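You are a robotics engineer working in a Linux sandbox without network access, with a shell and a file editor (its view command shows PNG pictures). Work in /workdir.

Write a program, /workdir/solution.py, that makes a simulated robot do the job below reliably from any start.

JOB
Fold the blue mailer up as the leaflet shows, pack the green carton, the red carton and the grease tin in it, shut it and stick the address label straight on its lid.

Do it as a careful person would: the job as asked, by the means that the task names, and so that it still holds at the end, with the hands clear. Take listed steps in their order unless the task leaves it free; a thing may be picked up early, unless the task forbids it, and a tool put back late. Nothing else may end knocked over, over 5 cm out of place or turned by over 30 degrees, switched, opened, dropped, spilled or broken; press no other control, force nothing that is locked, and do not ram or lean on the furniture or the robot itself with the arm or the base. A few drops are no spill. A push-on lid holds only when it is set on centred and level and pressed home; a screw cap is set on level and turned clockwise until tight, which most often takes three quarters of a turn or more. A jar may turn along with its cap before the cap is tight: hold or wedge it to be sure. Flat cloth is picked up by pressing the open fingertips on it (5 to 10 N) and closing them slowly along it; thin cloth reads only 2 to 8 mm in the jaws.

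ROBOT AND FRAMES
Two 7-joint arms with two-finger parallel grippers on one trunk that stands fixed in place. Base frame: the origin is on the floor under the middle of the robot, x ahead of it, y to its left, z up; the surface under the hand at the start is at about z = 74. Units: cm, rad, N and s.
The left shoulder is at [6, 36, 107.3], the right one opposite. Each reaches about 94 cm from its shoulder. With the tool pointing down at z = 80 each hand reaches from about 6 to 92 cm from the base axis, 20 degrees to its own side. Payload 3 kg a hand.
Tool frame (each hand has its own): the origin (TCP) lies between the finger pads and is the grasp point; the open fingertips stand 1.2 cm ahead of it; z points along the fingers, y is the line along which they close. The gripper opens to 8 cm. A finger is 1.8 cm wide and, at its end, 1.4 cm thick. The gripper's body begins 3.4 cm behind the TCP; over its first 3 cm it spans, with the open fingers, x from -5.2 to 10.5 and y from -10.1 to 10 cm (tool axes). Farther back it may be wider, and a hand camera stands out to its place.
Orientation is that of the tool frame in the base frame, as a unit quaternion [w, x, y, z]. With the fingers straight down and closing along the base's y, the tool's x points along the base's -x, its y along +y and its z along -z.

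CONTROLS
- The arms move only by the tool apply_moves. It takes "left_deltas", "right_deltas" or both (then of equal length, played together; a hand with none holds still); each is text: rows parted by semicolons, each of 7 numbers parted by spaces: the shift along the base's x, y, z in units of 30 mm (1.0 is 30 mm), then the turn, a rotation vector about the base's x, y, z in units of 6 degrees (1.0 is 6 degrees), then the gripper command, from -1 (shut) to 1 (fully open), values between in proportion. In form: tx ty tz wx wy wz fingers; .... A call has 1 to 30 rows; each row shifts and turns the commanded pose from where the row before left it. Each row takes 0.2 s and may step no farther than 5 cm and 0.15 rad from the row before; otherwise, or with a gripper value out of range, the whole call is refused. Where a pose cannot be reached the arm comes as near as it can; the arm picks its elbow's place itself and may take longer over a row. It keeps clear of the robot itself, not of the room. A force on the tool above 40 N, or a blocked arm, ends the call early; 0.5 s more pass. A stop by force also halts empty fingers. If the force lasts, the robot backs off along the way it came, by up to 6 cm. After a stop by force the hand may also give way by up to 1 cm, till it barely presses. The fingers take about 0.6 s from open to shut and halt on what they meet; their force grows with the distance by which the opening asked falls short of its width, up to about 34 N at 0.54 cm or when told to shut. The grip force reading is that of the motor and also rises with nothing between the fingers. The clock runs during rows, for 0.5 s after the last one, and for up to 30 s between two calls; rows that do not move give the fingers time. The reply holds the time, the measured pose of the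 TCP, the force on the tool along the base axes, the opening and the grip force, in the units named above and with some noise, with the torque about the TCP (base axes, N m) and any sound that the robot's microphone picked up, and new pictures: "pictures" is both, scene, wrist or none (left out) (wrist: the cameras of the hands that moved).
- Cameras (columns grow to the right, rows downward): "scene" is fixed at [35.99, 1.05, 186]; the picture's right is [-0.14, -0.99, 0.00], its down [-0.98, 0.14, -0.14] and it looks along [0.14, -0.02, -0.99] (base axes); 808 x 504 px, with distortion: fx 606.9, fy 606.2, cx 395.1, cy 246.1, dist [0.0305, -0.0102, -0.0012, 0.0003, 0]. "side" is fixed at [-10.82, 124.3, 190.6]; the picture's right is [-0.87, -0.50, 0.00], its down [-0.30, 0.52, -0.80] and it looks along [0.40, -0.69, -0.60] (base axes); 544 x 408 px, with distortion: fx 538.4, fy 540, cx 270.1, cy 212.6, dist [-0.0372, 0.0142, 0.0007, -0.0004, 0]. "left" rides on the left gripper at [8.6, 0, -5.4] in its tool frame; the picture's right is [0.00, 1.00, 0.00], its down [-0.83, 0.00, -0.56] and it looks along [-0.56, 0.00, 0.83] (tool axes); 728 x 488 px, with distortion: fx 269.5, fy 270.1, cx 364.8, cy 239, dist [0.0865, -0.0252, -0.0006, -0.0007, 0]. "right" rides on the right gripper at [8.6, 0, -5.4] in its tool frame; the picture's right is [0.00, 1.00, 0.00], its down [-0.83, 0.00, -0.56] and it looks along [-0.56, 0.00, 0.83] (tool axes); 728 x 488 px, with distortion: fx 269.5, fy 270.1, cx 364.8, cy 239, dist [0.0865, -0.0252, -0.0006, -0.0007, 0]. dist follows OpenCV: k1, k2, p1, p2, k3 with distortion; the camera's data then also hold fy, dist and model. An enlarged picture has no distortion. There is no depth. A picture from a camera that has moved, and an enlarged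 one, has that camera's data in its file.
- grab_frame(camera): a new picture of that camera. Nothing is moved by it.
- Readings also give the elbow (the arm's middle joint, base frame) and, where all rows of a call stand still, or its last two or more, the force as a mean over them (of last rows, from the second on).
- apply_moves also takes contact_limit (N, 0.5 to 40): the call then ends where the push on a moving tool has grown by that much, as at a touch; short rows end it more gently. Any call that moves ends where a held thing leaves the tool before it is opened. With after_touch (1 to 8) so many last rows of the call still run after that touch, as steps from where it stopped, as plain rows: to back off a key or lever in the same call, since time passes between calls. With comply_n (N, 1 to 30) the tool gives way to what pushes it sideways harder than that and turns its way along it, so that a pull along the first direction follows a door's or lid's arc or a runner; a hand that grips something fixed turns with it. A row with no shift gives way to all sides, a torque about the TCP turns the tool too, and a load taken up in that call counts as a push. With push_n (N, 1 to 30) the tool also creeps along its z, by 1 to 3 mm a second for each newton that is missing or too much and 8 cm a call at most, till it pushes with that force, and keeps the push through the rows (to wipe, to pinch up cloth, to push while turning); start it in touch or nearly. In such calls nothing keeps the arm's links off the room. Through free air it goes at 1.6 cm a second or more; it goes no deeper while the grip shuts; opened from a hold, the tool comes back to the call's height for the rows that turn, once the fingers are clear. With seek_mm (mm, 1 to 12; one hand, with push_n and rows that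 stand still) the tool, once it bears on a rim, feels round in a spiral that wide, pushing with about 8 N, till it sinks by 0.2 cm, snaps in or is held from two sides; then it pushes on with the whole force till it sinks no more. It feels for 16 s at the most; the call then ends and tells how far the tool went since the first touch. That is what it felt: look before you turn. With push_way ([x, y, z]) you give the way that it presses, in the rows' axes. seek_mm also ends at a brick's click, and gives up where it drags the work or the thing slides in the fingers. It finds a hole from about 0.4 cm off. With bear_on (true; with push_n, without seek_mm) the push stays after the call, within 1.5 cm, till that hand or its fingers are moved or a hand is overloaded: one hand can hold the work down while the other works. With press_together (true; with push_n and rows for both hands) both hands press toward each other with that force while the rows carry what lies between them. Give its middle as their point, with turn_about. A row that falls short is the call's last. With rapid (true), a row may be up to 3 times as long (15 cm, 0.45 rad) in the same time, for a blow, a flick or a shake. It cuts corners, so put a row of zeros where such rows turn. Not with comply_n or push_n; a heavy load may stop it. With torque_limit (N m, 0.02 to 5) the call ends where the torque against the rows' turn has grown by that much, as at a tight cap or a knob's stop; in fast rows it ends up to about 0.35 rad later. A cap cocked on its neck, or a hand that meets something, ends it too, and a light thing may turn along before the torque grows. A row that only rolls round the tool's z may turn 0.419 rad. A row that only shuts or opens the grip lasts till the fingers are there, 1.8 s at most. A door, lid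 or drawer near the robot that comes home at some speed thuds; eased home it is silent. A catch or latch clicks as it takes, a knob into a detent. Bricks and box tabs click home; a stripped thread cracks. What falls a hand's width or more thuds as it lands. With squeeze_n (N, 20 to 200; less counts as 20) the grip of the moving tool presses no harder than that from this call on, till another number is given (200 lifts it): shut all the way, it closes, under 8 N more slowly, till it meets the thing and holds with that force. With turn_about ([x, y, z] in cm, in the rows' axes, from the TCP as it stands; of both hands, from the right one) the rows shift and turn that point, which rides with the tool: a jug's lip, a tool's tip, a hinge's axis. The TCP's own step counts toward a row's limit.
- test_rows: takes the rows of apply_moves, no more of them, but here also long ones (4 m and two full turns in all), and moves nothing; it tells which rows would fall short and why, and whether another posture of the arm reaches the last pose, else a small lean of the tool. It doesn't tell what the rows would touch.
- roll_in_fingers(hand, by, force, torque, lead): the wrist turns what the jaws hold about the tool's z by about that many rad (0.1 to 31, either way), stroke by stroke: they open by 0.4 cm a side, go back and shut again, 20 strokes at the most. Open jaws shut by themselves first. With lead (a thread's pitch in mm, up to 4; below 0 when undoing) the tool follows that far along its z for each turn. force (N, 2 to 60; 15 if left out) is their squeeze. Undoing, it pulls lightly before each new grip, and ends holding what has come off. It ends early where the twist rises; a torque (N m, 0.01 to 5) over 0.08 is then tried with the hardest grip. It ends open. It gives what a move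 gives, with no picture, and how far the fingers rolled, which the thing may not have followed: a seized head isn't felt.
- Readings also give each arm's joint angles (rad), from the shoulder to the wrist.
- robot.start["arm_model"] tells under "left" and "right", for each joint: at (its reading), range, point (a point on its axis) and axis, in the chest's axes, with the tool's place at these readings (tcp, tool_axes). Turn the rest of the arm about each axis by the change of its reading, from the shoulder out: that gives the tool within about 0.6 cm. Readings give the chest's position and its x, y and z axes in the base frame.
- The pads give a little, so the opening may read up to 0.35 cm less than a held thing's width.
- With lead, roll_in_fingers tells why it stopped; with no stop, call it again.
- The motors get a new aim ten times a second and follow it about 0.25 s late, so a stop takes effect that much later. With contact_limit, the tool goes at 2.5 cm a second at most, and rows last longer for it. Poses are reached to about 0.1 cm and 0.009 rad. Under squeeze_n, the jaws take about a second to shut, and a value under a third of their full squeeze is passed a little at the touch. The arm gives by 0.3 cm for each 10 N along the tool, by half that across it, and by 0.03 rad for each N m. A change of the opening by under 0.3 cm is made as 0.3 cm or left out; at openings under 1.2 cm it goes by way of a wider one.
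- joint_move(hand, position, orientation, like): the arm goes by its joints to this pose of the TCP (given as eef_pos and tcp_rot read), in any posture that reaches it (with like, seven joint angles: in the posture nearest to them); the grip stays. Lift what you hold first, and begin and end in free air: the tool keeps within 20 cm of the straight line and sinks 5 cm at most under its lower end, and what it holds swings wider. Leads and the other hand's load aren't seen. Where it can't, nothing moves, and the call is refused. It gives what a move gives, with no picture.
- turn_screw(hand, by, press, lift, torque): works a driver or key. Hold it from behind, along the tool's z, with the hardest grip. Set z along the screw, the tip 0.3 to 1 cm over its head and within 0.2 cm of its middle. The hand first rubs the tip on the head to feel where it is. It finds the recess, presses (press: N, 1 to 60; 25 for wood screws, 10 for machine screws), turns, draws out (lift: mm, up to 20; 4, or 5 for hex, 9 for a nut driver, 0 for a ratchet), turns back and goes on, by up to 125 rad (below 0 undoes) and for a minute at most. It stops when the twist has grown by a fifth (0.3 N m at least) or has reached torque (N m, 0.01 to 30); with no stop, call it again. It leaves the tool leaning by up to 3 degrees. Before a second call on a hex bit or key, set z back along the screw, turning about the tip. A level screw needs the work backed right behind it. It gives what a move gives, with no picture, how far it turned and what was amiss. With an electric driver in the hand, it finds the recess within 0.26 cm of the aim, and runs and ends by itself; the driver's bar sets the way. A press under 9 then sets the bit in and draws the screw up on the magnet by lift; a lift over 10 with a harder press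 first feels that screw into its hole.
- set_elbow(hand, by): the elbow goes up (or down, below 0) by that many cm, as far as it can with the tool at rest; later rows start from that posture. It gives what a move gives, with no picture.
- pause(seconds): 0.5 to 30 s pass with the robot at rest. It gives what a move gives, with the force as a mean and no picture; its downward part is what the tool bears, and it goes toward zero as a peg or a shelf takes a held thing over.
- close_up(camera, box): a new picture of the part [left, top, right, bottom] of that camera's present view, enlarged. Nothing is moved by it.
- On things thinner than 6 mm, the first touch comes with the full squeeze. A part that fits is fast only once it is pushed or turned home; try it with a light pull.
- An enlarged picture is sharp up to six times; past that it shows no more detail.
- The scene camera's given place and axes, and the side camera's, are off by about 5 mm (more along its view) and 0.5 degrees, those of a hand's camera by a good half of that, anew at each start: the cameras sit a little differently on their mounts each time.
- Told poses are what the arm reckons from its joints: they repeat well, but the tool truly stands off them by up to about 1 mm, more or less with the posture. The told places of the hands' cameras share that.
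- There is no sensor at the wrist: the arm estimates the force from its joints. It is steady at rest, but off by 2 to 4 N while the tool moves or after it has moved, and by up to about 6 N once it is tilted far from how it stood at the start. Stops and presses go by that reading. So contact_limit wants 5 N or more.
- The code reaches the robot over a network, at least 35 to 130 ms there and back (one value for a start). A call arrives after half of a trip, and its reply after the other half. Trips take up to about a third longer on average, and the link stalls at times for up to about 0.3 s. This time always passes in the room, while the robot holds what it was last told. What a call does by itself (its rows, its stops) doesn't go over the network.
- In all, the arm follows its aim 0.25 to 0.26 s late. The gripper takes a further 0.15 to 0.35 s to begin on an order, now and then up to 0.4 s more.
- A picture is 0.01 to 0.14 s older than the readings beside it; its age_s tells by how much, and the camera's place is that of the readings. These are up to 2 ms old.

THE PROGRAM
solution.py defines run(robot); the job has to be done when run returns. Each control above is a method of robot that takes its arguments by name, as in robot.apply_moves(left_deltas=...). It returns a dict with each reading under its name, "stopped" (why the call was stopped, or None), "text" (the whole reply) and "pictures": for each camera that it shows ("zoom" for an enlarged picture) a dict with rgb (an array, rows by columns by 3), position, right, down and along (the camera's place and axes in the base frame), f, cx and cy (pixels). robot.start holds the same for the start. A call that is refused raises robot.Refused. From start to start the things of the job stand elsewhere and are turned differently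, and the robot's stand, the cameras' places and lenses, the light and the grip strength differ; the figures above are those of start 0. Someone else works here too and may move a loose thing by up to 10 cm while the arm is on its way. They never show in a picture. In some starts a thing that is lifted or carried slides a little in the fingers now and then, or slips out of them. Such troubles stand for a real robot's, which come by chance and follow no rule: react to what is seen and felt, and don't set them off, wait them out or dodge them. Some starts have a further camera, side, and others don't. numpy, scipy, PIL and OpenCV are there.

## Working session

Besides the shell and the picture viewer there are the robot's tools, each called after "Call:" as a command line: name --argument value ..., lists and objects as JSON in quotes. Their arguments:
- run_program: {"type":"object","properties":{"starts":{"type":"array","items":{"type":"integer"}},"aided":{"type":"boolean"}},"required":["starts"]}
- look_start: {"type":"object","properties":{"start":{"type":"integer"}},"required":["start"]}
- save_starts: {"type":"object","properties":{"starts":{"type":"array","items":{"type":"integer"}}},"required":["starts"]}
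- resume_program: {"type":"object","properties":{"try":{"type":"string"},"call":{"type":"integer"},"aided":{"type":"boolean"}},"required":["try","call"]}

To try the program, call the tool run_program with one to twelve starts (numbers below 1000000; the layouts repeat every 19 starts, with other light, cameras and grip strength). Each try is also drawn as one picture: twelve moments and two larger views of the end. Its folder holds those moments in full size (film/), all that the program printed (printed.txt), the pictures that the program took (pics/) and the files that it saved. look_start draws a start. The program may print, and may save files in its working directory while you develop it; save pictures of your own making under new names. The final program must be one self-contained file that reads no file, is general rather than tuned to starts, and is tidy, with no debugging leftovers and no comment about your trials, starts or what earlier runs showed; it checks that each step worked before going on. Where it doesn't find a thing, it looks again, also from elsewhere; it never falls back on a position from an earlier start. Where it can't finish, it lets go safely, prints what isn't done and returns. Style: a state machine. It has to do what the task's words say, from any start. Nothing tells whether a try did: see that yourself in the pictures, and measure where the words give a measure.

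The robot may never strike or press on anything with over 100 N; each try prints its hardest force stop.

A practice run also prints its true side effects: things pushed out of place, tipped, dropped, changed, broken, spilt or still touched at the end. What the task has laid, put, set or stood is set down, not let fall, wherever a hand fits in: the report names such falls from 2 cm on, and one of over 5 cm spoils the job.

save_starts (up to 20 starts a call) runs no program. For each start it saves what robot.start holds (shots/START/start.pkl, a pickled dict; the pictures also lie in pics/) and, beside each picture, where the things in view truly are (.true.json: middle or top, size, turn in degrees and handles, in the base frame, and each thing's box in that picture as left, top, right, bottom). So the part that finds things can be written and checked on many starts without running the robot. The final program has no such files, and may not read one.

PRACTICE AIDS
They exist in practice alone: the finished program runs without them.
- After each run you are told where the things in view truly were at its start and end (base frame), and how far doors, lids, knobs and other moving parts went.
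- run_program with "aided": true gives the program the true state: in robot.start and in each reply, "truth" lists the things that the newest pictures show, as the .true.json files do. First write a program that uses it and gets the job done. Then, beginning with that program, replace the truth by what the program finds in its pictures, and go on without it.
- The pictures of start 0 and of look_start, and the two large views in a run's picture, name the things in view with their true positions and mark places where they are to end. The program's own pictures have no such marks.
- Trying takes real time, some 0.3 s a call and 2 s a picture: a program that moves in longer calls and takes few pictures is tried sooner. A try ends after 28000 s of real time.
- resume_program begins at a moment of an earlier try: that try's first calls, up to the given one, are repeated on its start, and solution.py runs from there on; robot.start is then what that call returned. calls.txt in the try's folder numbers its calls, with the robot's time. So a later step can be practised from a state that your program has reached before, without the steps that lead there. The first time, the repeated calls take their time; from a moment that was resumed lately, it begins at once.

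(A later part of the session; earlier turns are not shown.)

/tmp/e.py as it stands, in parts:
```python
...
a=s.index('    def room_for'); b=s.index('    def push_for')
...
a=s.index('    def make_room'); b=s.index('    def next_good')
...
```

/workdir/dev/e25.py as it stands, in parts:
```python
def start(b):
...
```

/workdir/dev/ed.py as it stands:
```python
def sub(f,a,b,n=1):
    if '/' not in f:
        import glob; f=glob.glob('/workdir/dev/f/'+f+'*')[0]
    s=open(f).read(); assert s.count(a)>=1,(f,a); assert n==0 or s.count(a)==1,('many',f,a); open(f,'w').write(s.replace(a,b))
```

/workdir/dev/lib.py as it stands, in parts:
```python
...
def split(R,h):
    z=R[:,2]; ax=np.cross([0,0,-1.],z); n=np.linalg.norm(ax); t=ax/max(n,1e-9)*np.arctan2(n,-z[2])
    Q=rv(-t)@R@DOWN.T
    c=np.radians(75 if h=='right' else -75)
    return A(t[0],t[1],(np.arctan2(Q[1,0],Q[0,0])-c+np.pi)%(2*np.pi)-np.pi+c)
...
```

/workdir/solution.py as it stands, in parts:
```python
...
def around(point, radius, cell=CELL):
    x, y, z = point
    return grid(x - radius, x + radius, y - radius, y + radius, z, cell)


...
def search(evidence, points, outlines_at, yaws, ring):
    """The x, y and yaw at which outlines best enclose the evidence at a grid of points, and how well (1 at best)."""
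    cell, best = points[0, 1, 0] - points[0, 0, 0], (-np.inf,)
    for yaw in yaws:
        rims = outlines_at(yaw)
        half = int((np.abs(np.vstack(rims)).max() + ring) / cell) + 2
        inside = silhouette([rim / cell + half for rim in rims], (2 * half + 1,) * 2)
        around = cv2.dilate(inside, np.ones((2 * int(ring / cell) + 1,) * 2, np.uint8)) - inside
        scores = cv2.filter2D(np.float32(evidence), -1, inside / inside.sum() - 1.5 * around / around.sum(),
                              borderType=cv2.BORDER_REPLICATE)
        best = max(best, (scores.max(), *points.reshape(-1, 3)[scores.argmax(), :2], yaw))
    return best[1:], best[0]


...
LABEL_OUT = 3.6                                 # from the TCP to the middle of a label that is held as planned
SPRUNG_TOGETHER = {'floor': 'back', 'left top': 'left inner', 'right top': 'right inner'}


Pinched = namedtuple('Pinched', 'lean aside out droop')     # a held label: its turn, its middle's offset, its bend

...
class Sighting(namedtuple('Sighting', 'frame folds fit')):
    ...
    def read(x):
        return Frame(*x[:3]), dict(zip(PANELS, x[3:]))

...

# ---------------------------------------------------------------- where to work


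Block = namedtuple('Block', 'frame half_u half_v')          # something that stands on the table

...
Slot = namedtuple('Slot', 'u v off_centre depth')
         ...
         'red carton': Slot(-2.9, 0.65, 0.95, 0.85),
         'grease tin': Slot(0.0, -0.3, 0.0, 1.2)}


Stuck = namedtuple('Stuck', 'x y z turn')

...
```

```bash
cd /workdir; cat dev/f/50_moves.py; dev/mk.sh; awk 'length>120{print FILENAME": "FNR": "length}' solution.py; python3 - <<'E'
import ast,re,collections
s=open('/workdir/solution.py').read(); t=ast.parse(s)
defs=[]
for n in ast.walk(t):
    if isinstance(n,(ast.FunctionDef,ast.ClassDef)): defs.append(n.name)
for n in t.body:
    if isinstance(n,ast.Assign):
        for x in ast.walk(n):
            if isinstance(x,ast.Name) and isinstance(x.ctx,ast.Store): defs.append(x.id)
    if isinstance(n,(ast.Import,ast.ImportFrom)): defs+= [a.asname or a.name for a in n.names]
print('unused',[d for d in set(defs) if len(re.findall(r'\b'+d+r'\b',s))<2])
for f in ast.walk(t):
    if isinstance(f,ast.FunctionDef):
        st={x.id for x in ast.walk(f) if isinstance(x,ast.Name) and isinstance(x.ctx,ast.Store)}|{a.arg for a in f.args.args}
        ld={x.id for x in ast.walk(f) if isinstance(x,ast.Name) and isinstance(x.ctx,ast.Load)}
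        if st-ld-{'_','self'}: print(f.name,st-ld-{'_','self'})
print(len(s.split('\n')), [m.start() for m in re.finditer(r'\n\n\n\n',s)])
E
```

```text
# ---------------------------------------------------------------- ways of the hands, in the mailer's frame
# They are written for the end at +u; a mirrored frame makes them serve the other end.

def ease_down(pose, depth):
    """Comes down to a pose that just touches, and on by depth, slowly enough not to strike."""
    return [pose.shifted(dz=3), pose.shifted(dz=0.9), pose.shifted(dz=0.4, rows=3), pose.shifted(dz=0.4),
            pose.shifted(dz=-depth, rows=int(np.ceil((0.4 + depth) / 0.05)))]


def hold_down(u, v, azimuth, lean, roll=0.0, jaws=8.0, depth=0.45):
    """The hover, the way down and the way up of a hand that pins flat card to the table."""
    R, toward = tool(azimuth, lean, roll), vec(cos(azimuth), sin(azimuth), 0)
    touch = tips_at((u, v, 0.15 + FINGER * sin(roll)), R, jaws, corner=(0.85, 0, TIP))
    down = ease_down(touch, depth + 0.15)
    down[-1] = down[-1].shifted(*(-0.25 * (depth + 0.15) * toward))      # the leaning hand gives sideways
    return touch.shifted(dz=12), down, [touch.shifted(dz=0.5, rows=3), touch.shifted(dz=12)]


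def front_wall_path(angle):
    """Shut fingers get under the front wall, which stands at that angle, and fold it well past upright."""
    def under_edge(fold, reach, rows=3, back=0.0):
        edge = (6.5, -HALF_DEPTH - WALL * cos(fold) - back, WALL * sin(fold))
        return tips_at(edge, tool(-90, 17), 0, rows, corner=(-0.87, 0, TIP - reach))

    def on_face(fold, lean, lever, rows=3, gap=0.0):
        return touching('front', {'front': fold}, tool(-90, lean), 0, 6.5, lever, rows, gap, (1, -1))

    if angle < 55:
        fold = [under_edge(angle, -3, 1, 2), under_edge(angle, 1.9, 2, 1), under_edge(angle, 1.9, 2, 0.3)]
        fold += [under_edge(*leg) for leg in ((8, 1.7, 4), (20, 1.45), (30, 1.25), (45, 1.0), (60, 1.2))
                 if leg[0] > angle]
    else:
        fold = [on_face(60, 20, 5.5, 3, 1.0).shifted(dz=4), on_face(60, 20, 5.5, 3, 1.0)]
    fold += [on_face(a, lean, 5.5) for a, lean in ((75, 22), (90, 25), (110, 30), (125, 30), (135, 30))]
    fold += [on_face(a, 30, -3.9 / cos(a)) for a in (140, 146, 152)]
    back = [on_face(a, lean, 5.2, 2) for a, lean in ((135, 30), (120, 30), (100, 25), (85, 22), (70, 20))]
    return fold, back + [tips_at((9, -9.5, 9.5), tool(-90, 10), 0)]


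def wall_grip(front, u, lean, height=5.5):
    """The pose in which the aid hand pinches the front wall from above."""
    return Pose(on_panel('front', {'front': front}, u, -HALF_DEPTH - height, CARD / 2),
                rot_x(90 - front) @ tool(180, lean), 0)


def tipped(pose, angle):
    """The pose swung up with the floor about the back crease."""
    return pose.turned(rot_x(-angle), (0, HALF_DEPTH, CARD / 2))


def floor_raised(grip, angles):
    """Ways of the hand on the front wall that swing the floor up; the wall bends outward on the way."""
    return [tipped(grip.turned(rot_x(0.35 * angle), (0, -HALF_DEPTH, CARD / 2)), angle).using(0, 2)
            for angle in angles]


def behind_tuck(back, lever=4.0, rows=2, gap=0.0):
    """Shut fingers behind the tuck flap, which hold the back wall and the lid at that angle."""
    folds = {'back': back, 'lid': np.interp(back, (40, 80), (0, 12)), 'tuck': 3}
    return touching('tuck', folds, tool(0, 18), 0, 4, lever, rows, gap, (1, -1))


def on_back_ear(ear, back, rows=2, gap=0.0):
    """One open finger behind the back ear. The push also raises a back wall that leans."""
    azimuth, outward, forward, along, lever, raised = (
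        np.interp(ear, (0, 20, 35, 50, 65, 90, 120, 140), column) for column in (
            (-5, -30, -52, -75, -92, -103, -108, -108), (28, 26, 21, 15, 10, 6, 2, 0),
            (3, 10, 12, 12, 12, 14, 16, 18), (8.8, 8.8, 9.2, 9.6, 9.8, 10, 10, 10),
            (4, 4, 4, 4, 3.9, 3.8, 3.8, 3.8), (2, 9, 10, 10, 8, 3, -1, -4)))
    folds = {'back': back + raised * (back < 85), 'right back ear': ear}
    return touching('right back ear', folds, leaning(azimuth, outward, forward), 8, along, lever, rows, gap)


def on_front_ear(ear, rows=2, gap=0.0):
    return touching('right front ear', {'front': 89, 'right front ear': ear}, tool(-90), 8, -9.0, 3.3, rows, gap)


def under_side(u, rows=2):
    return tips_at((u, -1, 4.35), tool(-90, 0, 28), 0, rows, corner=(0, FINGER, TIP))


def on_inner_wall(outer, roll_in, roll, lever, jaws=0.0, rows=2):
    folds = {'right outer': outer, 'right top': roll_in / 2, 'right inner': roll_in / 2}
    return touching('right inner', folds, tool(-90, 0, roll), jaws, 0, lever, rows)


def astride_side(u, z, roll, jaws, width=None, rows=3):
    """The jaws astride the side wall, with the outer finger's pad at (u, z)."""
    width = jaws if width is None else width
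    setback = 2.2 if roll < 0 else 0.0
    return tips_at((u, 0, z + setback), tool(-90, 0, roll), jaws, rows, corner=(0, -width / 2, TIP - setback))


def side_rolled(outer, roll_in):
    """A finger behind the inner wall raises the side and rolls it over as far as leaves the back ear free."""
    up = [on_inner_wall(angle, roll_in, np.interp(angle, (32, 42, 65, 90), (28, 25, 25, 15)), 4.7)
          for angle in np.linspace(outer, 90, 6)]
    over = [on_inner_wall(90, angle, 15, 4.7, 7) for angle in np.linspace(min(roll_in + 6, 58), 58, 4)]
    return up + [over[0].using(7, 6)] + over[1:]


def side_embraced(outer):
    """The jaws come down over a side that is rolled in but leans outward, and bring it upright along its arc."""
    def at_ridge(angle, gap=0.0):
        u, _, z = on_panel('right outer', {'right outer': angle}, 16.85, 0)
        return astride_side(u + gap, z - 0.9, np.interp(angle, (45, 85), (32, 15)), 5.6 + gap)

    start = at_ridge(outer, 1.5)
    return [start.shifted(dz=9, rows=1), start] + [at_ridge(angle) for angle in np.linspace(outer, 85, 5)]


def behind_far_wing(back, rows=3, gap=0.0):
    """The aid hand's shut fingers behind the lid's wing, where they push the back wall upright."""
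    point = on_panel('left wing', {'back': back}, -13, 18.8) + vec(0, FINGER + gap, 0)
    return tips_at(point, tool(180, 15), 0, rows)


def on_wing(wing, rows=2, gap=0.0):
    azimuth, outward, forward = (
        np.interp(wing, (0, 30, 60, 90, 120, 160), column) for column in (
            (-55, -70, -90, -95, -97, -97), (12, 9, 5, 0, 0, 0), (0, 3, 6, 10, 15, 22)))
    return touching('right wing', {'back': 89.5, 'right wing': wing}, leaning(azimuth, outward, forward),
                    8, 18.8, 4.4, rows, gap)


def tuck_pinch(tuck, jaws=0.0, rows=2, off=0.0):
    point = on_panel('tuck', {'back': 89.5, 'tuck': tuck}, 5, 28.6 + off, CARD / 2)
    return Pose(point, rot_x(tuck) @ tool(0), jaws, rows)


def on_tuck_edge(tuck, rows=2, above=0.0):
    """The front finger on the tuck flap's edge, the other behind the lid."""
    folds = {'back': 89.5, 'lid': np.interp(tuck, (25, 45, 90), (0, 2, 5)), 'tuck': tuck}
    return tips_at(on_panel('tuck', folds, 0, 29.88) + rise(above), tool(0), 6.3, rows, corner=(0, 4.05, TIP))


def astride_ridge(lid, tuck, tilt, slack=0.0, reach=1.0, rows=3):
    """The jaws astride the tuck crease: one fingertip on the tuck flap, the other on the lid."""
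    ridge = on_panel('lid', {'back': 89.5, 'lid': lid}, 0, RIDGE, CARD / 2)
    slope = lid - 0.5 - tilt
    flap = 180 - slope - tuck
    depth = reach * min(4.3 * cos(slope), 5.2 * cos(flap))
    front = -(depth * sin(max(flap, 0)) + CARD / 2) / cos(flap)
    rear = (depth * sin(slope) + CARD / 2) / cos(slope) + slack
    tips = ridge + rot_x(tilt) @ vec(0, (front + rear) / 2, -depth)
    return tips_at(tips, rot_x(tilt) @ tool(0), rear - front, rows)


def on_lid(lid, jaws, rows=3):
    """The rear fingertip on the lid, 4.3 cm behind the tuck crease."""
    point = on_panel('lid', {'back': 89.5, 'lid': lid}, 0, RIDGE - 4.3)
    return tips_at(point, tool(0), jaws, rows, corner=(0, -jaws / 2, TIP))


def label_pinch(u, v, z, pitch, lean, jaws, rows=3):
    """The fingers pitched toward +v, with the lower one's tip at (u, v, z), and leant in the plane of their pads."""
    pose = tips_at((u, v, z), rot_x(90 - pitch) @ tool(0), jaws, rows, corner=(0, jaws / 2, TIP))
    return pose._replace(R=pose.R @ rot_y(-lean))


def label_laid(held, pitch):
    """The way of a hand that sets the label's far end on the lid and swings down round it; and its way off."""
    length, slope = LABEL_OUT + held.out + 4 - TIP, pitch + held.droop
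    lowest = np.degrees(np.arcsin((FINGER * cos(pitch) + 0.25) / length))
    lay = []
    for share in (0, 0.35, 0.7, 1):
        angle = slope + share * (lowest - slope)
        chord = length * (1 - np.radians(slope - angle) ** 2 / 10) - 0.15 * share
        v, z = 4.1 - chord * cos(angle), RIM + chord * sin(angle)
        lay.append(label_pinch(LABEL_U - held.aside, v, z, pitch, held.lean, 0, 4))
    loose = label_pinch(LABEL_U - held.aside, v, z, pitch, held.lean, 1.5)
    return lay, [loose.using(1.5, 7)] + [loose.shifted(0, -back, back / 20) for back in (0.5, 1.2, 2.2, 4)]


def way_out(pose, frame):
    """From a pose in the base frame: there, back along the fingers till above the walls, then aside and up."""
    here = frame.take(pose)
    clear = here.shifted(*(-np.clip(10.5 - here.p[2], 3, 8) * here.R[:, 2]), rows=3)
    aside = clear.shifted(np.clip(24 - clear.p[0], 0, 14), 3 * np.sign(clear.p[1] - 4), 10)
    return [frame.place(waypoint) for waypoint in (here, clear, aside)]


def frame_held(pose, grip, frame):
    """Where a thing that had that frame has gone with the hand, from the grip to the pose (base frame)."""
    turn = rotvec(pose.R @ grip.R.T)[2]
    return Frame(*(pose.p + rot_z(turn) @ (frame.origin - grip.p))[:2], frame.yaw + turn)


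unused ['least_squares']
1990 []
```

```bash
cd /workdir; sed -i '/^from scipy.optimize import least_squares/d' dev/f/00_head.py; python3 - <<'E'
exec(open('/workdir/dev/ed.py').read())
sub('30',"        around = cv2.dilate(inside,","        border = cv2.dilate(inside,")
sub('30',"1.5 * around / around.sum()","1.5 * border / border.sum()")
sub('40',"# ---------------------------------------------------------------- where to work\n\n\n","# ---------------------------------------------------------------- where to work\n\n")
sub('34',"'right top': 'right inner'}\n\n\nPinched","'right top': 'right inner'}\n\nPinched")
sub('60',"Slot(0.0, -0.3, 0.0, 1.2)}\n\n\nStuck","Slot(0.0, -0.3, 0.0, 1.2)}\n\nStuck")
E
dev/mk.sh; cp solution.py dev/final2.py
```

```text
(no output)
```

Call:
run_program --starts '[60,61,62,63,64,65,66,67,68,69,70,71]'

```text
start 60: the program ran to its end; ended at 724 s after 388 calls; force stops 0; side effects: none; picture: runs/127_start60/film.png
truly, at the start (base frame, cm): blue mailer middle [35.5, 7.5, 74.1], turned -100.0 degrees; green carton middle [50.4, 41.0, 75.6], turned -81.0 degrees; blue mailer inside top [35.9, 7.5, 74.3], turned -100.0 degrees; red carton middle [42.7, 39.8, 75.6], turned -81.0 degrees; grease tin middle [35.1, 38.7, 75.6], turned -81.0 degrees; address label middle [45.2, -30.9, 81.5], turned -99.0 degrees; order board middle [42.5, 39.8, 74.4], turned -81.0 degrees; blue mailer right lid wing middle [51.3, -6.7, 74.1], turned to 0.0 degrees (shut 90.0, open 0.0); blue mailer tuck flap middle [61.8, 2.9, 74.1], turned to -0.0 degrees (shut 90.0, open 0.0); blue mailer lid middle [53.3, 4.4, 74.1], turned to -0.0 degrees (shut 90.0, open 0.0); blue mailer right back ear middle [42.3, -5.9, 74.1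], turned to 0.0 degrees (shut 90.0, open 0.0); blue mailer back wall middle [44.5, 5.9, 74.1], turned to -0.0 degrees (shut 90.0, open 0.0); orange towel middle [59.7, 61.0, 75.9], its own corners [[56.8, 56.2, 74.3], [51.1, 64.6, 74.3], [54.7, 65.9, 78.0], [72.1, 52.6, 74.3]], 36% lying open; blue mailer left inner wall middle [39.2, 28.0, 74.1], turned to 0.0 degrees (shut 90.0, open 0.0); blue mailer left lid wing middle [55.3, 15.5, 74.1], turned to 0.0 degrees (shut 90.0, open 0.0); blue mailer left wall top middle [38.5, 24.4, 74.1], turned to 0.0 degrees (shut 90.0, open 0.0)
truly, at the end (base frame, cm): blue mailer middle [56.7, 0.4, 74.1], turned -90.0 degrees; green carton middle [57.3, -2.5, 75.1], turned -1.0 degrees; blue mailer inside top [57.1, 0.4, 74.3], turned -90.0 degrees; red carton middle [57.5, 3.3, 75.1], turned -1.0 degrees; grease tin middle [56.6, 0.3, 76.7], turned 96.0 degrees; address label middle [56.9, -1.5, 81.0], turned -90.0 degrees; label feeder middle [49.4, -31.6, 77.7], turned -99.0 degrees; teal swim shirt middle [63.7, -52.9, 77.2], its own corners (two of the hem, then the upper outer ends) [[71.6, -52.4, 74.1], [64.4, -53.3, 74.1], [58.8, -43.1, 74.1], [69.2, -60.6, 74.1]], the middle of its top edge [55.3, -50.7, 74.5], 21% lying open; order board middle [42.5, 39.8, 74.4], turned -81.0 degrees; blue mailer left wall top middle [56.7, 9.9, 81.1], turned to 80.8 degrees (shut 90.0, open 0.0); blue mailer right wall top middle [56.7, -9.2, 81.1], turned to 82.7 degrees (shut 90.0, open 0.0); orange towel middle [59.7, 61.0, 75.9], its own corners [[56.8, 56.2, 74.3], [51.1, 64.6, 74.3], [54.7, 65.9, 78.0], [72.1, 52.6, 74.3]], 36% lying open; blue mailer left outer wall middle [56.7, 10.2, 77.6], turned to 89.7 degrees (shut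 90.0, open 0.0); blue mailer left inner wall middle [56.7, 9.5, 77.8], turned to 98.5 degrees (shut 90.0, open 0.0); blue mailer left back ear middle [59.8, 9.9, 77.4], turned to 89.5 degrees (shut 90.0, open 0.0); blue mailer left lid wing middle [56.9, 8.9, 78.3], turned to 94.4 degrees (shut 90.0, open 0.0)
truly, parts that move: blue mailer right lid wing turns from 90 (shut) to 0 (open) degrees: 0 at the start, 0 to 159.2 on the way, 91.1 at the end; blue mailer tuck flap turns from 90 (shut) to 0 (open) degrees: -0 at the start, -0 to 117.8 on the way, 88.2 at the end; blue mailer lid turns from 90 (shut) to 0 (open) degrees: -0 at the start, -2 to 91.5 on the way, 91.5 at the end; blue mailer right back ear turns from 90 (shut) to 0 (open) degrees: 0 at the start, -1.2 to 144 on the way, 89.5 at the end; blue mailer back wall turns from 90 (shut) to 0 (open) degrees: -0 at the start, -0 to 91.1 on the way, 90.9 at the end; blue mailer left inner wall turns from 90 (shut) to 0 (open) degrees: 0 at the start, 0 to 110.1 on the way, 98.5 at the end; blue mailer left lid wing turns from 90 (shut) to 0 (open) degrees: 0 at the start, 0 to 160.3 on the way, 94.4 at the end; blue mailer left wall top turns from 90 (shut) to 0 (open) degrees: 0 at the start, -0.5 to 97 on the way, 80.8 at the end

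start 61: the program ran to its end; ended at 723 s after 387 calls; force stops 0; side effects: none; picture: runs/127_start61/film.png
truly, at the start (base frame, cm): blue mailer middle [41.6, -3.1, 74.1], turned -74.0 degrees; green carton middle [48.9, 30.4, 75.6], turned 96.0 degrees; blue mailer inside top [42.0, -3.0, 74.3], turned -74.0 degrees; red carton middle [56.7, 31.2, 75.6], turned 96.0 degrees; grease tin middle [64.2, 32.0, 75.6], turned 96.0 degrees; address label middle [45.9, -39.8, 81.5], turned -90.0 degrees; blue mailer right back ear middle [53.6, -12.1, 74.1], turned to 0.0 degrees (shut 90.0, open 0.0); blue mailer right outer wall middle [45.4, -15.8, 74.1], turned to -0.0 degrees (shut 90.0, open 0.0); blue mailer back wall middle [50.4, -0.5, 74.1], turned to -0.0 degrees (shut 90.0, open 0.0); order board middle [56.9, 31.3, 74.4], turned 96.0 degrees; blue mailer right lid wing middle [62.1, -8.8, 74.1], turned to 0.0 degrees (shut 90.0, open 0.0); blue mailer right wall top middle [46.5, -19.5, 74.1], turned to 0.0 degrees (shut 90.0, open 0.0); blue mailer lid middle [59.0, 2.0, 74.1], turned to -0.0 degrees (shut 90.0, open 0.0); blue mailer right inner wall middle [47.5, -23.1, 74.1], turned to 0.0 degrees (shut 90.0, open 0.0); blue mailer right front ear middle [36.4, -17.1, 74.1], turned to -0.0 degrees (shut 90.0, open 0.0); orange towel middle [64.8, 51.0, 75.9], its own corners [[61.8, 46.2, 74.3], [56.2, 54.6, 74.3], [59.7, 55.9, 78.0], [77.1, 42.5, 74.3]], 36% lying open
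truly, at the end (base frame, cm): blue mailer middle [56.6, -0.1, 74.1], turned -91.0 degrees; green carton middle [57.4, -3.1, 75.1], turned 179.0 degrees; blue mailer inside top [57.0, -0.1, 74.3], turned -91.0 degrees; red carton middle [57.4, 2.9, 75.1], turned 179.0 degrees; grease tin middle [56.5, -0.1, 76.7], turned -90.0 degrees; address label middle [56.7, -2.0, 81.0], turned -90.0 degrees; label feeder middle [50.2, -39.8, 77.7], turned -90.0 degrees; order board middle [56.9, 31.3, 74.4], turned 96.0 degrees; orange towel middle [64.8, 51.0, 75.9], its own corners [[61.8, 46.2, 74.3], [56.2, 54.6, 74.3], [59.7, 55.9, 78.0], [77.1, 42.5, 74.3]], 36% lying open; blue mailer right wall top middle [56.5, -9.6, 81.1], turned to 82.2 degrees (shut 90.0, open 0.0); blue mailer left wall top middle [56.7, 9.4, 81.1], turned to 81.7 degrees (shut 90.0, open 0.0); teal swim shirt middle [68.7, -62.9, 77.2], its own corners (two of the hem, then the upper outer ends) [[76.6, -62.5, 74.1], [69.4, -63.3, 74.1], [63.8, -53.1, 74.1], [74.2, -70.6, 74.1]], the middle of its top edge [60.3, -60.7, 74.5], 21% lying open; blue mailer right outer wall middle [56.5, -9.9, 77.6], turned to 89.6 degrees (shut 90.0, open 0.0); blue mailer left outer wall middle [56.7, 9.8, 77.6], turned to 89.7 degrees (shut 90.0, open 0.0); blue mailer right back ear middle [59.6, -9.6, 77.4], turned to 89.5 degrees (shut 90.0, open 0.0); blue mailer left inner wall middle [56.7, 9.1, 77.8], turned to 97.7 degrees (shut 90.0, open 0.0)
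truly, parts that move: blue mailer right back ear turns from 90 (shut) to 0 (open) degrees: 0 at the start, -1.2 to 144.2 on the way, 89.5 at the end; blue mailer right outer wall turns from 90 (shut) to 0 (open) degrees: -0 at the start, -0 to 90.4 on the way, 89.6 at the end; blue mailer back wall turns from 90 (shut) to 0 (open) degrees: -0 at the start, -0 to 91.1 on the way, 90.9 at the end; blue mailer right lid wing turns from 90 (shut) to 0 (open) degrees: 0 at the start, 0 to 158.1 on the way, 93 at the end; blue mailer right wall top turns from 90 (shut) to 0 (open) degrees: 0 at the start, 0 to 98.2 on the way, 82.2 at the end; blue mailer lid turns from 90 (shut) to 0 (open) degrees: -0 at the start, -1.8 to 91.5 on the way, 91.5 at the end; blue mailer right inner wall turns from 90 (shut) to 0 (open) degrees: 0 at the start, 0 to 108.9 on the way, 97.1 at the end; blue mailer right front ear turns from 90 (shut) to 0 (open) degrees: -0 at the start, -23.5 to 131.9 on the way, 89.5 at the end

start 62: the program ran to its end; ended at 752 s after 387 calls; force stops 0; side effects: none; picture: runs/127_start62/film.png
truly, at the start (base frame, cm): blue mailer middle [46.9, 9.5, 74.1], turned -95.0 degrees; green carton middle [51.8, 42.3, 75.6], turned 82.0 degrees; blue mailer inside top [47.3, 9.4, 74.3], turned -95.0 degrees; red carton middle [59.5, 41.2, 75.6], turned 82.0 degrees; grease tin middle [67.0, 40.2, 75.6], turned 82.0 degrees; address label middle [48.2, -30.2, 81.5], turned -97.0 degrees; blue mailer left inner wall middle [48.7, 30.2, 74.1], turned to 0.0 degrees (shut 90.0, open 0.0); order board middle [59.7, 41.2, 74.4], turned 82.0 degrees; blue mailer right front ear middle [37.0, -1.8, 74.1], turned to -0.0 degrees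 (shut 90.0, open 0.0); blue mailer right outer wall middle [45.8, -3.8, 74.1], turned to -0.0 degrees (shut 90.0, open 0.0); blue mailer right wall top middle [45.5, -7.6, 74.1], turned to 0.0 degrees (shut 90.0, open 0.0); blue mailer right inner wall middle [45.1, -11.3, 74.1], turned to 0.0 degrees (shut 90.0, open 0.0); blue mailer left wall top middle [48.3, 26.5, 74.1], turned to 0.0 degrees (shut 90.0, open 0.0); blue mailer left outer wall middle [48.0, 22.7, 74.1], turned to -0.0 degrees (shut 90.0, open 0.0); blue mailer right back ear middle [54.8, -3.3, 74.1], turned to 0.0 degrees (shut 90.0, open 0.0); blue mailer front wall middle [37.9, 10.2, 74.1], turned to 0.0 degrees (shut 90.0, open 0.0)
truly, at the end (base frame, cm): blue mailer middle [57.0, 0.1, 74.1], turned -90.0 degrees; green carton middle [57.7, -2.8, 75.1], turned 180.0 degrees; blue mailer inside top [57.4, 0.1, 74.3], turned -90.0 degrees; red carton middle [57.6, 3.2, 75.1], turned 180.0 degrees; grease tin middle [56.8, 0.2, 76.7], turned -98.0 degrees; address label middle [57.3, -1.8, 81.0], turned -90.0 degrees; label feeder middle [52.5, -30.7, 77.7], turned -97.0 degrees; order board middle [59.7, 41.2, 74.4], turned 82.0 degrees; teal swim shirt middle [68.7, -52.9, 77.2], its own corners (two of the hem, then the upper outer ends) [[76.6, -52.5, 74.1], [69.4, -53.3, 74.1], [63.8, -43.1, 74.1], [74.2, -60.6, 74.1]], the middle of its top edge [60.3, -50.7, 74.5], 21% lying open; blue mailer left wall top middle [57.0, 9.6, 81.0], turned to 92.3 degrees (shut 90.0, open 0.0); blue mailer right wall top middle [57.0, -9.4, 81.1], turned to 84.7 degrees (shut 90.0, open 0.0); orange towel middle [64.8, 61.0, 75.9], its own corners [[61.8, 56.2, 74.3], [56.2, 64.6, 74.3], [59.7,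 65.9, 78.0], [77.1, 52.5, 74.3]], 36% lying open; blue mailer left outer wall middle [57.0, 10.0, 77.6], turned to 89.6 degrees (shut 90.0, open 0.0); blue mailer right outer wall middle [57.0, -9.8, 77.6], turned to 89.6 degrees (shut 90.0, open 0.0); blue mailer left back ear middle [60.1, 9.6, 77.4], turned to 89.5 degrees (shut 90.0, open 0.0); blue mailer left lid wing middle [57.2, 8.6, 78.3], turned to 93.7 degrees (shut 90.0, open 0.0)
truly, parts that move: blue mailer left inner wall turns from 90 (shut) to 0 (open) degrees: 0 at the start, 0 to 103.2 on the way, 87 at the end; blue mailer right front ear turns from 90 (shut) to 0 (open) degrees: -0 at the start, -27.9 to 134 on the way, 89.5 at the end; blue mailer right outer wall turns from 90 (shut) to 0 (open) degrees: -0 at the start, -0 to 90.4 on the way, 89.6 at the end; blue mailer right wall top turns from 90 (shut) to 0 (open) degrees: 0 at the start, 0 to 97.2 on the way, 84.7 at the end; blue mailer right inner wall turns from 90 (shut) to 0 (open) degrees: 0 at the start, 0 to 105.5 on the way, 94.6 at the end; blue mailer left wall top turns from 90 (shut) to 0 (open) degrees: 0 at the start, -0.5 to 97.2 on the way, 92.3 at the end; blue mailer left outer wall turns from 90 (shut) to 0 (open) degrees: -0 at the start, -0 to 90.4 on the way, 89.6 at the end; blue mailer right back ear turns from 90 (shut) to 0 (open) degrees: 0 at the start, -1.2 to 143.9 on the way, 89.5 at the end

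start 63: the program ran to its end; ended at 716 s after 384 calls; force stops 0; side effects: none; picture: runs/127_start63/film.png
truly, at the start (base frame, cm): blue mailer middle [56.3, 16.5, 74.1], turned -111.0 degrees; green carton middle [83.4, 45.8, 75.6], turned -93.0 degrees; blue mailer inside top [56.7, 16.4, 74.3], turned -111.0 degrees; red carton middle [75.6, 46.2, 75.6], turned -93.0 degrees; grease tin middle [68.0, 46.6, 75.6], turned -93.0 degrees; address label middle [63.2, -23.8, 81.5], turned -121.0 degrees; blue mailer right back ear middle [60.4, 2.1, 74.1], turned to 0.0 degrees (shut 90.0, open 0.0); blue mailer right lid wing middle [69.1, -0.5, 74.1], turned to 0.0 degrees (shut 90.0, open 0.0); blue mailer right outer wall middle [51.6, 4.1, 74.1], turned to -0.0 degrees (shut 90.0, open 0.0); blue mailer right wall top middle [50.2, 0.6, 74.1], turned to 0.0 degrees (shut 90.0, open 0.0); blue mailer back wall middle [64.9, 13.2, 74.1], turned to -0.0 degrees (shut 90.0, open 0.0); blue mailer right inner wall middle [48.9, -2.9, 74.1], turned to 0.0 degrees (shut 90.0, open 0.0); blue mailer lid middle [73.2, 10.0, 74.1], turned to -0.0 degrees (shut 90.0, open 0.0); blue mailer right front ear middle [43.7, 8.5, 74.1], turned to -0.0 degrees (shut 90.0, open 0.0); blue mailer tuck flap middle [81.2, 6.9, 74.1], turned to -0.0 degrees (shut 90.0, open 0.0); blue mailer front wall middle [47.9, 19.8, 74.1], turned to 0.0 degrees (shut 90.0, open 0.0)
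truly, at the end (base frame, cm): blue mailer middle [57.3, 0.3, 74.1], turned -88.0 degrees; green carton middle [58.2, -2.8, 75.1], turned 2.0 degrees; blue mailer inside top [57.7, 0.3, 74.3], turned -88.0 degrees; red carton middle [58.0, 3.3, 75.1], turned 2.0 degrees; grease tin middle [57.1, 0.2, 76.7], turned 90.0 degrees; address label middle [57.5, -1.8, 81.0], turned -88.0 degrees; label feeder middle [66.9, -26.1, 77.7], turned -121.0 degrees; order board middle [75.4, 46.2, 74.4], turned -93.0 degrees; blue mailer left wall top middle [57.0, 9.8, 81.1], turned to 89.3 degrees (shut 90.0, open 0.0); blue mailer right wall top middle [57.6, -9.2, 81.1], turned to 87.5 degrees (shut 90.0, open 0.0); blue mailer left outer wall middle [57.0, 10.1, 77.6], turned to 89.6 degrees (shut 90.0, open 0.0); teal swim shirt middle [83.7, -47.9, 77.2], its own corners (two of the hem, then the upper outer ends) [[91.6, -47.5, 74.1], [84.4, -48.3, 74.1], [78.8, -38.1, 74.1], [89.2, -55.6, 74.1]], the middle of its top edge [75.3, -45.7, 74.5], 21% lying open; blue mailer left back ear middle [60.1, 9.9, 77.4], turned to 89.5 degrees (shut 90.0, open 0.0); blue mailer right outer wall middle [57.6, -9.6, 77.6], turned to 89.6 degrees (shut 90.0, open 0.0); blue mailer left lid wing middle [57.2, 8.8, 78.3], turned to 93.8 degrees (shut 90.0, open 0.0); blue mailer left inner wall middle [57.1, 9.4, 77.7], turned to 90.1 degrees (shut 90.0, open 0.0)
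truly, parts that move: blue mailer right back ear turns from 90 (shut) to 0 (open) degrees: 0 at the start, -1.2 to 146.5 on the way, 89.5 at the end; blue mailer right lid wing turns from 90 (shut) to 0 (open) degrees: 0 at the start, 0 to 159.8 on the way, 92.7 at the end; blue mailer right outer wall turns from 90 (shut) to 0 (open) degrees: -0 at the start, -0 to 90.4 on the way, 89.6 at the end; blue mailer right wall top turns from 90 (shut) to 0 (open) degrees: 0 at the start, 0 to 98 on the way, 87.5 at the end; blue mailer back wall turns from 90 (shut) to 0 (open) degrees: -0 at the start, -0 to 91.1 on the way, 90.9 at the end; blue mailer right inner wall turns from 90 (shut) to 0 (open) degrees: 0 at the start, 0 to 111 on the way, 91.9 at the end; blue mailer lid turns from 90 (shut) to 0 (open) degrees: -0 at the start, -2.1 to 91.5 on the way, 91.5 at the end; blue mailer right front ear turns from 90 (shut) to 0 (open) degrees: -0 at the start, -23.7 to 135.9 on the way, 89.5 at the end

start 64: the program ran to its end; ended at 746 s after 399 calls; force stops 0; side effects: none; picture: runs/127_start64/film.png
truly, at the start (base frame, cm): blue mailer middle [51.0, 11.7, 74.1], turned -63.0 degrees; green carton middle [58.7, 44.0, 75.6], turned 79.0 degrees; blue mailer inside top [51.3, 11.8, 74.3], turned -63.0 degrees; red carton middle [66.4, 42.6, 75.6], turned 79.0 degrees; grease tin middle [73.8, 41.1, 75.6], turned 79.0 degrees; address label middle [49.0, -30.4, 81.5], turned -67.0 degrees; blue mailer right front ear middle [48.3, -3.1, 74.1], turned to -0.0 degrees (shut 90.0, open 0.0); blue mailer front wall middle [42.9, 7.6, 74.1], turned to 0.0 degrees (shut 90.0, open 0.0); blue mailer right outer wall middle [56.9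, -0.2, 74.1], turned to -0.0 degrees (shut 90.0, open 0.0); blue mailer right wall top middle [58.6, -3.6, 74.1], turned to 0.0 degrees (shut 90.0, open 0.0); blue mailer right inner wall middle [60.3, -7.0, 74.1], turned to 0.0 degrees (shut 90.0, open 0.0); blue mailer left inner wall middle [41.7, 30.3, 74.1], turned to 0.0 degrees (shut 90.0, open 0.0); label feeder middle [52.9, -28.7, 77.7], turned -67.0 degrees; blue mailer left wall top middle [43.4, 27.0, 74.1], turned to 0.0 degrees (shut 90.0, open 0.0); order board middle [66.6, 42.5, 74.4], turned 79.0 degrees; blue mailer left back ear middle [53.7, 26.4, 74.1], turned to 0.0 degrees (shut 90.0, open 0.0)
truly, at the end (base frame, cm): blue mailer middle [56.1, 0.3, 74.1], turned -91.0 degrees; green carton middle [56.5, -2.6, 75.1], turned 179.0 degrees; blue mailer inside top [56.5, 0.3, 74.3], turned -91.0 degrees; red carton middle [56.8, 3.3, 75.1], turned 179.0 degrees; grease tin middle [55.5, 0.4, 76.7], turned -101.0 degrees; address label middle [56.2, -1.7, 81.0], turned -90.0 degrees; label feeder middle [52.9, -28.7, 77.7], turned -67.0 degrees; order board middle [66.6, 42.5, 74.4], turned 79.0 degrees; teal swim shirt middle [73.7, -52.9, 77.2], its own corners (two of the hem, then the upper outer ends) [[81.6, -52.5, 74.1], [74.4, -53.3, 74.1], [68.8, -43.1, 74.1], [79.2, -60.6, 74.1]], the middle of its top edge [65.3, -50.7, 74.5], 21% lying open; blue mailer left wall top middle [56.2, 9.8, 81.1], turned to 80.2 degrees (shut 90.0, open 0.0); blue mailer right wall top middle [56.0, -9.2, 81.1], turned to 82.9 degrees (shut 90.0, open 0.0); blue mailer left outer wall middle [56.2, 10.2, 77.6], turned to 89.7 degrees (shut 90.0, open 0.0); orange towel middle [69.8, 61.0, 75.9], its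 own corners [[66.8, 56.2, 74.3], [61.2, 64.6, 74.3], [64.7, 65.9, 78.0], [82.1, 52.5, 74.3]], 36% lying open; blue mailer left back ear middle [59.2, 9.8, 77.4], turned to 89.5 degrees (shut 90.0, open 0.0); blue mailer left inner wall middle [56.2, 9.5, 77.8], turned to 99.1 degrees (shut 90.0, open 0.0); blue mailer left lid wing middle [56.3, 8.9, 78.3], turned to 93.3 degrees (shut 90.0, open 0.0)
truly, parts that move: blue mailer right front ear turns from 90 (shut) to 0 (open) degrees: -0 at the start, -19.4 to 135.2 on the way, 89.5 at the end; blue mailer front wall turns from 90 (shut) to 0 (open) degrees: 0 at the start, 0 to 143.5 on the way, 89.4 at the end; blue mailer right outer wall turns from 90 (shut) to 0 (open) degrees: -0 at the start, -0 to 90.4 on the way, 89.6 at the end; blue mailer right wall top turns from 90 (shut) to 0 (open) degrees: 0 at the start, 0 to 98.3 on the way, 82.9 at the end; blue mailer right inner wall turns from 90 (shut) to 0 (open) degrees: 0 at the start, 0 to 109.7 on the way, 96.4 at the end; blue mailer left inner wall turns from 90 (shut) to 0 (open) degrees: 0 at the start, 0 to 110.5 on the way, 99.1 at the end; blue mailer left wall top turns from 90 (shut) to 0 (open) degrees: 0 at the start, -0.5 to 91.4 on the way, 80.2 at the end; blue mailer left back ear turns from 90 (shut) to 0 (open) degrees: 0 at the start, -2.9 to 137 on the way, 89.5 at the end

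start 65: the program ran to its end; ended at 754 s after 411 calls; force stops 0; side effects: none; picture: runs/127_start65/film.png
truly, at the start (base frame, cm): blue mailer middle [56.4, 8.1, 74.1], turned -94.0 degrees; green carton middle [58.7, 38.4, 75.6], turned -177.0 degrees; blue mailer inside top [56.8, 8.0, 74.3], turned -94.0 degrees; red carton middle [58.3, 46.2, 75.6], turned -177.0 degrees; grease tin middle [57.9, 53.8, 75.6], turned -177.0 degrees; address label middle [64.0, -29.9, 81.5], turned -85.0 degrees; blue mailer right back ear middle [64.5, -4.6, 74.1], turned to 0.0 degrees (shut 90.0, open 0.0); blue mailer right outer wall middle [55.5, -5.2, 74.1], turned to -0.0 degrees (shut 90.0, open 0.0); blue mailer right lid wing middle [73.6, -4.5, 74.1], turned to 0.0 degrees (shut 90.0, open 0.0); blue mailer back wall middle [65.5, 7.4, 74.1], turned to -0.0 degrees (shut 90.0, open 0.0); blue mailer right wall top middle [55.2, -9.0, 74.1], turned to 0.0 degrees (shut 90.0, open 0.0); blue mailer right inner wall middle [54.9, -12.7, 74.1], turned to 0.0 degrees (shut 90.0, open 0.0); blue mailer lid middle [74.4, 6.8, 74.1], turned to -0.0 degrees (shut 90.0, open 0.0); blue mailer right front ear middle [46.6, -3.2, 74.1], turned to -0.0 degrees (shut 90.0, open 0.0); blue mailer left front ear middle [48.4, 20.7, 74.1], turned to -0.0 degrees (shut 90.0, open 0.0); blue mailer front wall middle [47.4, 8.7, 74.1], turned to 0.0 degrees (shut 90.0, open 0.0)
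truly, at the end (base frame, cm): blue mailer middle [56.9, 0.2, 74.1], turned -90.0 degrees; green carton middle [57.6, -2.9, 75.1], turned -180.0 degrees; blue mailer inside top [57.3, 0.2, 74.3], turned -90.0 degrees; red carton middle [57.7, 3.0, 75.1], turned -180.0 degrees; grease tin middle [57.0, 0.1, 76.7], turned 2.0 degrees; address label middle [57.4, -1.6, 81.0], turned -89.0 degrees; label feeder middle [68.3, -29.5, 77.7], turned -85.0 degrees; order board middle [58.3, 46.4, 74.4], turned -177.0 degrees; blue mailer left wall top middle [56.9, 9.7, 81.1], turned to 80.4 degrees (shut 90.0, open 0.0); blue mailer right wall top middle [56.9, -9.3, 81.1], turned to 81.6 degrees (shut 90.0, open 0.0); teal swim shirt middle [78.7, -52.9, 77.2], its own corners (two of the hem, then the upper outer ends) [[86.6, -52.5, 74.1], [79.4, -53.3, 74.1], [73.8, -43.1, 74.1], [84.2, -60.6, 74.1]], the middle of its top edge [70.3, -50.7, 74.5], 21% lying open; blue mailer left outer wall middle [56.9, 10.1, 77.6], turned to 89.7 degrees (shut 90.0, open 0.0); blue mailer right outer wall middle [57.0, -9.6, 77.6], turned to 89.7 degrees (shut 90.0, open 0.0); blue mailer left inner wall middle [56.9, 9.3, 77.8], turned to 98.9 degrees (shut 90.0, open 0.0); blue mailer left back ear middle [60.0, 9.7, 77.4], turned to 89.5 degrees (shut 90.0, open 0.0); blue mailer left lid wing middle [57.1, 8.7, 78.3], turned to 94.3 degrees (shut 90.0, open 0.0)
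truly, parts that move: blue mailer right back ear turns from 90 (shut) to 0 (open) degrees: 0 at the start, -1.2 to 143.1 on the way, 89.5 at the end; blue mailer right outer wall turns from 90 (shut) to 0 (open) degrees: -0 at the start, -0 to 90.4 on the way, 89.7 at the end; blue mailer right lid wing turns from 90 (shut) to 0 (open) degrees: 0 at the start, 0 to 157.7 on the way, 91 at the end; blue mailer back wall turns from 90 (shut) to 0 (open) degrees: -0 at the start, -0 to 91.1 on the way, 90.9 at the end; blue mailer right wall top turns from 90 (shut) to 0 (open) degrees: 0 at the start, 0 to 91.6 on the way, 81.6 at the end; blue mailer right inner wall turns from 90 (shut) to 0 (open) degrees: 0 at the start, 0 to 105.7 on the way, 97.8 at the end; blue mailer lid turns from 90 (shut) to 0 (open) degrees: -0 at the start, -2.2 to 91.5 on the way, 91.5 at the end; blue mailer right front ear turns from 90 (shut) to 0 (open) degrees: -0 at the start, -22.8 to 132.8 on the way, 89.5 at the end

start 66: the program ran to its end; ended at 792 s after 443 calls; force stops 0; side effects: none; picture: runs/127_start66/film.png
truly, at the start (base frame, cm): blue mailer middle [46.0, 3.1, 74.1], turned -100.0 degrees; green carton middle [55.3, 35.2, 75.6], turned -85.0 degrees; blue mailer inside top [46.4, 3.0, 74.3], turned -100.0 degrees; red carton middle [47.5, 34.5, 75.6], turned -85.0 degrees; grease tin middle [39.9, 33.9, 75.6], turned -85.0 degrees; address label middle [47.0, -31.1, 81.5], turned -101.0 degrees; order board middle [47.3, 34.5, 74.4], turned -85.0 degrees; blue mailer left inner wall middle [49.5, 23.6, 74.1], turned to 0.0 degrees (shut 90.0, open 0.0); blue mailer left wall top middle [48.9, 19.9, 74.1], turned to 0.0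 degrees (shut 90.0, open 0.0); blue mailer right front ear middle [35.1, -7.3, 74.1], turned to -0.0 degrees (shut 90.0, open 0.0); blue mailer right outer wall middle [43.8, -10.0, 74.1], turned to -0.0 degrees (shut 90.0, open 0.0); blue mailer front wall middle [37.1, 4.6, 74.1], turned to 0.0 degrees (shut 90.0, open 0.0); blue mailer right wall top middle [43.1, -13.8, 74.1], turned to 0.0 degrees (shut 90.0, open 0.0); blue mailer right back ear middle [52.8, -10.3, 74.1], turned to 0.0 degrees (shut 90.0, open 0.0); blue mailer left front ear middle [39.2, 16.4, 74.1], turned to -0.0 degrees (shut 90.0, open 0.0); blue mailer left outer wall middle [48.2, 16.2, 74.1], turned to -0.0 degrees (shut 90.0, open 0.0)
truly, at the end (base frame, cm): blue mailer middle [56.6, 0.2, 74.1], turned -88.0 degrees; green carton middle [57.3, -2.8, 75.1], turned 2.0 degrees; blue mailer inside top [57.0, 0.2, 74.3], turned -88.0 degrees; red carton middle [57.2, 3.2, 75.1], turned 2.0 degrees; grease tin middle [56.5, 0.3, 76.7], turned -139.0 degrees; address label middle [56.9, -1.8, 81.0], turned -88.0 degrees; label feeder middle [51.2, -31.9, 77.7], turned -101.0 degrees; order board middle [47.3, 33.9, 74.4], turned -85.0 degrees; orange towel middle [64.8, 56.0, 75.9], its own corners [[61.8, 51.2, 74.3], [56.2, 59.6, 74.3], [59.7, 60.9, 78.0], [77.1, 47.5, 74.3]], 36% lying open; teal swim shirt middle [68.7, -57.9, 77.2], its own corners (two of the hem, then the upper outer ends) [[76.6, -57.5, 74.1], [69.4, -58.3, 74.1], [63.8, -48.1, 74.1], [74.2, -65.6, 74.1]], the middle of its top edge [60.3, -55.7, 74.5], 21% lying open; blue mailer left wall top middle [56.3, 9.7, 81.1], turned to 87.3 degrees (shut 90.0, open 0.0); blue mailer right wall top middle [56.9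, -9.3, 81.1], turned to 86.4 degrees (shut 90.0, open 0.0); blue mailer left outer wall middle [56.3, 10.1, 77.6], turned to 89.6 degrees (shut 90.0, open 0.0); blue mailer left back ear middle [59.4, 9.8, 77.4], turned to 89.5 degrees (shut 90.0, open 0.0); blue mailer right outer wall middle [57.0, -9.6, 77.6], turned to 89.6 degrees (shut 90.0, open 0.0); blue mailer left lid wing middle [56.5, 8.7, 78.3], turned to 93.8 degrees (shut 90.0, open 0.0)
truly, parts that move: blue mailer left inner wall turns from 90 (shut) to 0 (open) degrees: 0 at the start, 0 to 108.9 on the way, 92.1 at the end; blue mailer left wall top turns from 90 (shut) to 0 (open) degrees: 0 at the start, -0.5 to 92.8 on the way, 87.3 at the end; blue mailer right front ear turns from 90 (shut) to 0 (open) degrees: -0 at the start, -26.9 to 134.1 on the way, 89.5 at the end; blue mailer right outer wall turns from 90 (shut) to 0 (open) degrees: -0 at the start, -0 to 90.4 on the way, 89.6 at the end; blue mailer front wall turns from 90 (shut) to 0 (open) degrees: 0 at the start, 0 to 146.2 on the way, 89.4 at the end; blue mailer right wall top turns from 90 (shut) to 0 (open) degrees: 0 at the start, 0 to 98.2 on the way, 86.4 at the end; blue mailer right back ear turns from 90 (shut) to 0 (open) degrees: 0 at the start, -1.2 to 145 on the way, 89.5 at the end; blue mailer left front ear turns from 90 (shut) to 0 (open) degrees: -0 at the start, -26.9 to 132.8 on the way, 89.5 at the end
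place: the red carton has slipped out of the left hand
place: the grease tin has slipped out of the left hand

start 67: the program ran to its end; ended at 964 s after 640 calls; force stops 0; side effects: none; picture: runs/127_start67/film.png
truly, at the start (base frame, cm): blue mailer middle [56.6, -2.1, 74.1], turned -100.0 degrees; green carton middle [65.3, 30.2, 75.6], turned -90.0 degrees; blue mailer inside top [57.0, -2.2, 74.3], turned -100.0 degrees; red carton middle [57.5, 30.2, 75.6], turned -90.0 degrees; grease tin middle [49.9, 30.3, 75.6], turned -90.0 degrees; address label middle [54.8, -37.3, 81.5], turned -99.0 degrees; blue mailer right outer wall middle [54.3, -15.2, 74.1], turned to -0.0 degrees (shut 90.0, open 0.0); blue mailer right back ear middle [63.3, -15.5, 74.1], turned to 0.0 degrees (shut 90.0, open 0.0); blue mailer right wall top middle [53.6, -18.9, 74.1], turned to 0.0 degrees (shut 90.0, open 0.0); blue mailer right front ear middle [45.6, -12.4, 74.1], turned to -0.0 degrees (shut 90.0, open 0.0); blue mailer back wall middle [65.5, -3.7, 74.1], turned to -0.0 degrees (shut 90.0, open 0.0); blue mailer right inner wall middle [52.9, -22.6, 74.1], turned to 0.0 degrees (shut 90.0, open 0.0); blue mailer front wall middle [47.6, -0.5, 74.1], turned to 0.0 degrees (shut 90.0, open 0.0); order board middle [57.3, 30.2, 74.4], turned -90.0 degrees; blue mailer right lid wing middle [72.4, -16.3, 74.1], turned to 0.0 degrees (shut 90.0, open 0.0); blue mailer lid middle [74.3, -5.2, 74.1], turned to -0.0 degrees (shut 90.0, open 0.0)
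truly, at the end (base frame, cm): blue mailer middle [56.1, 1.5, 74.1], turned -90.0 degrees; blue mailer inside top [56.5, 1.5, 74.3], turned -90.0 degrees; red carton middle [57.0, 4.5, 75.1], turned 0.0 degrees; grease tin middle [56.1, 1.4, 76.7], turned 89.0 degrees; address label middle [56.2, -0.4, 81.0], turned -90.0 degrees; label feeder middle [59.1, -38.0, 77.7], turned -99.0 degrees; order board middle [57.3, 30.2, 74.4], turned -90.0 degrees; blue mailer left wall top middle [56.2, 11.0, 81.1], turned to 84.1 degrees (shut 90.0, open 0.0); orange towel middle [74.8, 51.0, 75.9], its own corners [[71.8, 46.2, 74.3], [66.2, 54.6, 74.3], [69.7, 55.9, 78.0], [87.1, 42.5, 74.3]], 36% lying open; blue mailer right wall top middle [56.1, -8.1, 81.1], turned to 82.8 degrees (shut 90.0, open 0.0); blue mailer left outer wall middle [56.2, 11.3, 77.6], turned to 89.6 degrees (shut 90.0, open 0.0); blue mailer left back ear middle [59.2, 11.0, 77.4], turned to 89.5 degrees (shut 90.0, open 0.0); blue mailer left inner wall middle [56.2, 10.6, 77.7], turned to 95.3 degrees (shut 90.0, open 0.0); blue mailer left lid wing middle [56.3, 10.0, 78.3], turned to 93.8 degrees (shut 90.0, open 0.0); blue mailer left front ear middle [53.0, 11.0, 77.5], turned to 89.5 degrees (shut 90.0, open 0.0); blue mailer right outer wall middle [56.1, -8.4, 77.6], turned to 89.6 degrees (shut 90.0, open 0.0)
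truly, parts that move: blue mailer right outer wall turns from 90 (shut) to 0 (open) degrees: -0 at the start, -0 to 90.4 on the way, 89.6 at the end; blue mailer right back ear turns from 90 (shut) to 0 (open) degrees: 0 at the start, -1.3 to 144.6 on the way, 89.5 at the end; blue mailer right wall top turns from 90 (shut) to 0 (open) degrees: 0 at the start, 0 to 98 on the way, 82.8 at the end; blue mailer right front ear turns from 90 (shut) to 0 (open) degrees: -0 at the start, -26 to 136.5 on the way, 89.5 at the end; blue mailer back wall turns from 90 (shut) to 0 (open) degrees: -0 at the start, -0 to 91.1 on the way, 90.9 at the end; blue mailer right inner wall turns from 90 (shut) to 0 (open) degrees: 0 at the start, 0 to 113.1 on the way, 96.5 at the end; blue mailer front wall turns from 90 (shut) to 0 (open) degrees: 0 at the start, 0 to 145.9 on the way, 89.4 at the end; blue mailer right lid wing turns from 90 (shut) to 0 (open) degrees: 0 at the start, 0 to 159.9 on the way, 92.5 at the end
pick: the fingers do not get down beside the red carton
place: the red carton has slipped out of the left hand
pick: the red carton does not stay in sight and in place
pick: the red carton does not stay in sight and in place
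pick: the red carton does not stay in sight and in place
pick: the red carton does not stay in sight and in place
pick: the red carton does not stay in sight and in place
pick: the red carton does not stay in sight and in place
pick: the red carton does not stay in sight and in place
pick: the red carton does not stay in sight and in place

start 68: the program ran to its end; ended at 766 s after 386 calls; force stops 0; side effects: none; picture: runs/127_start68/film.png
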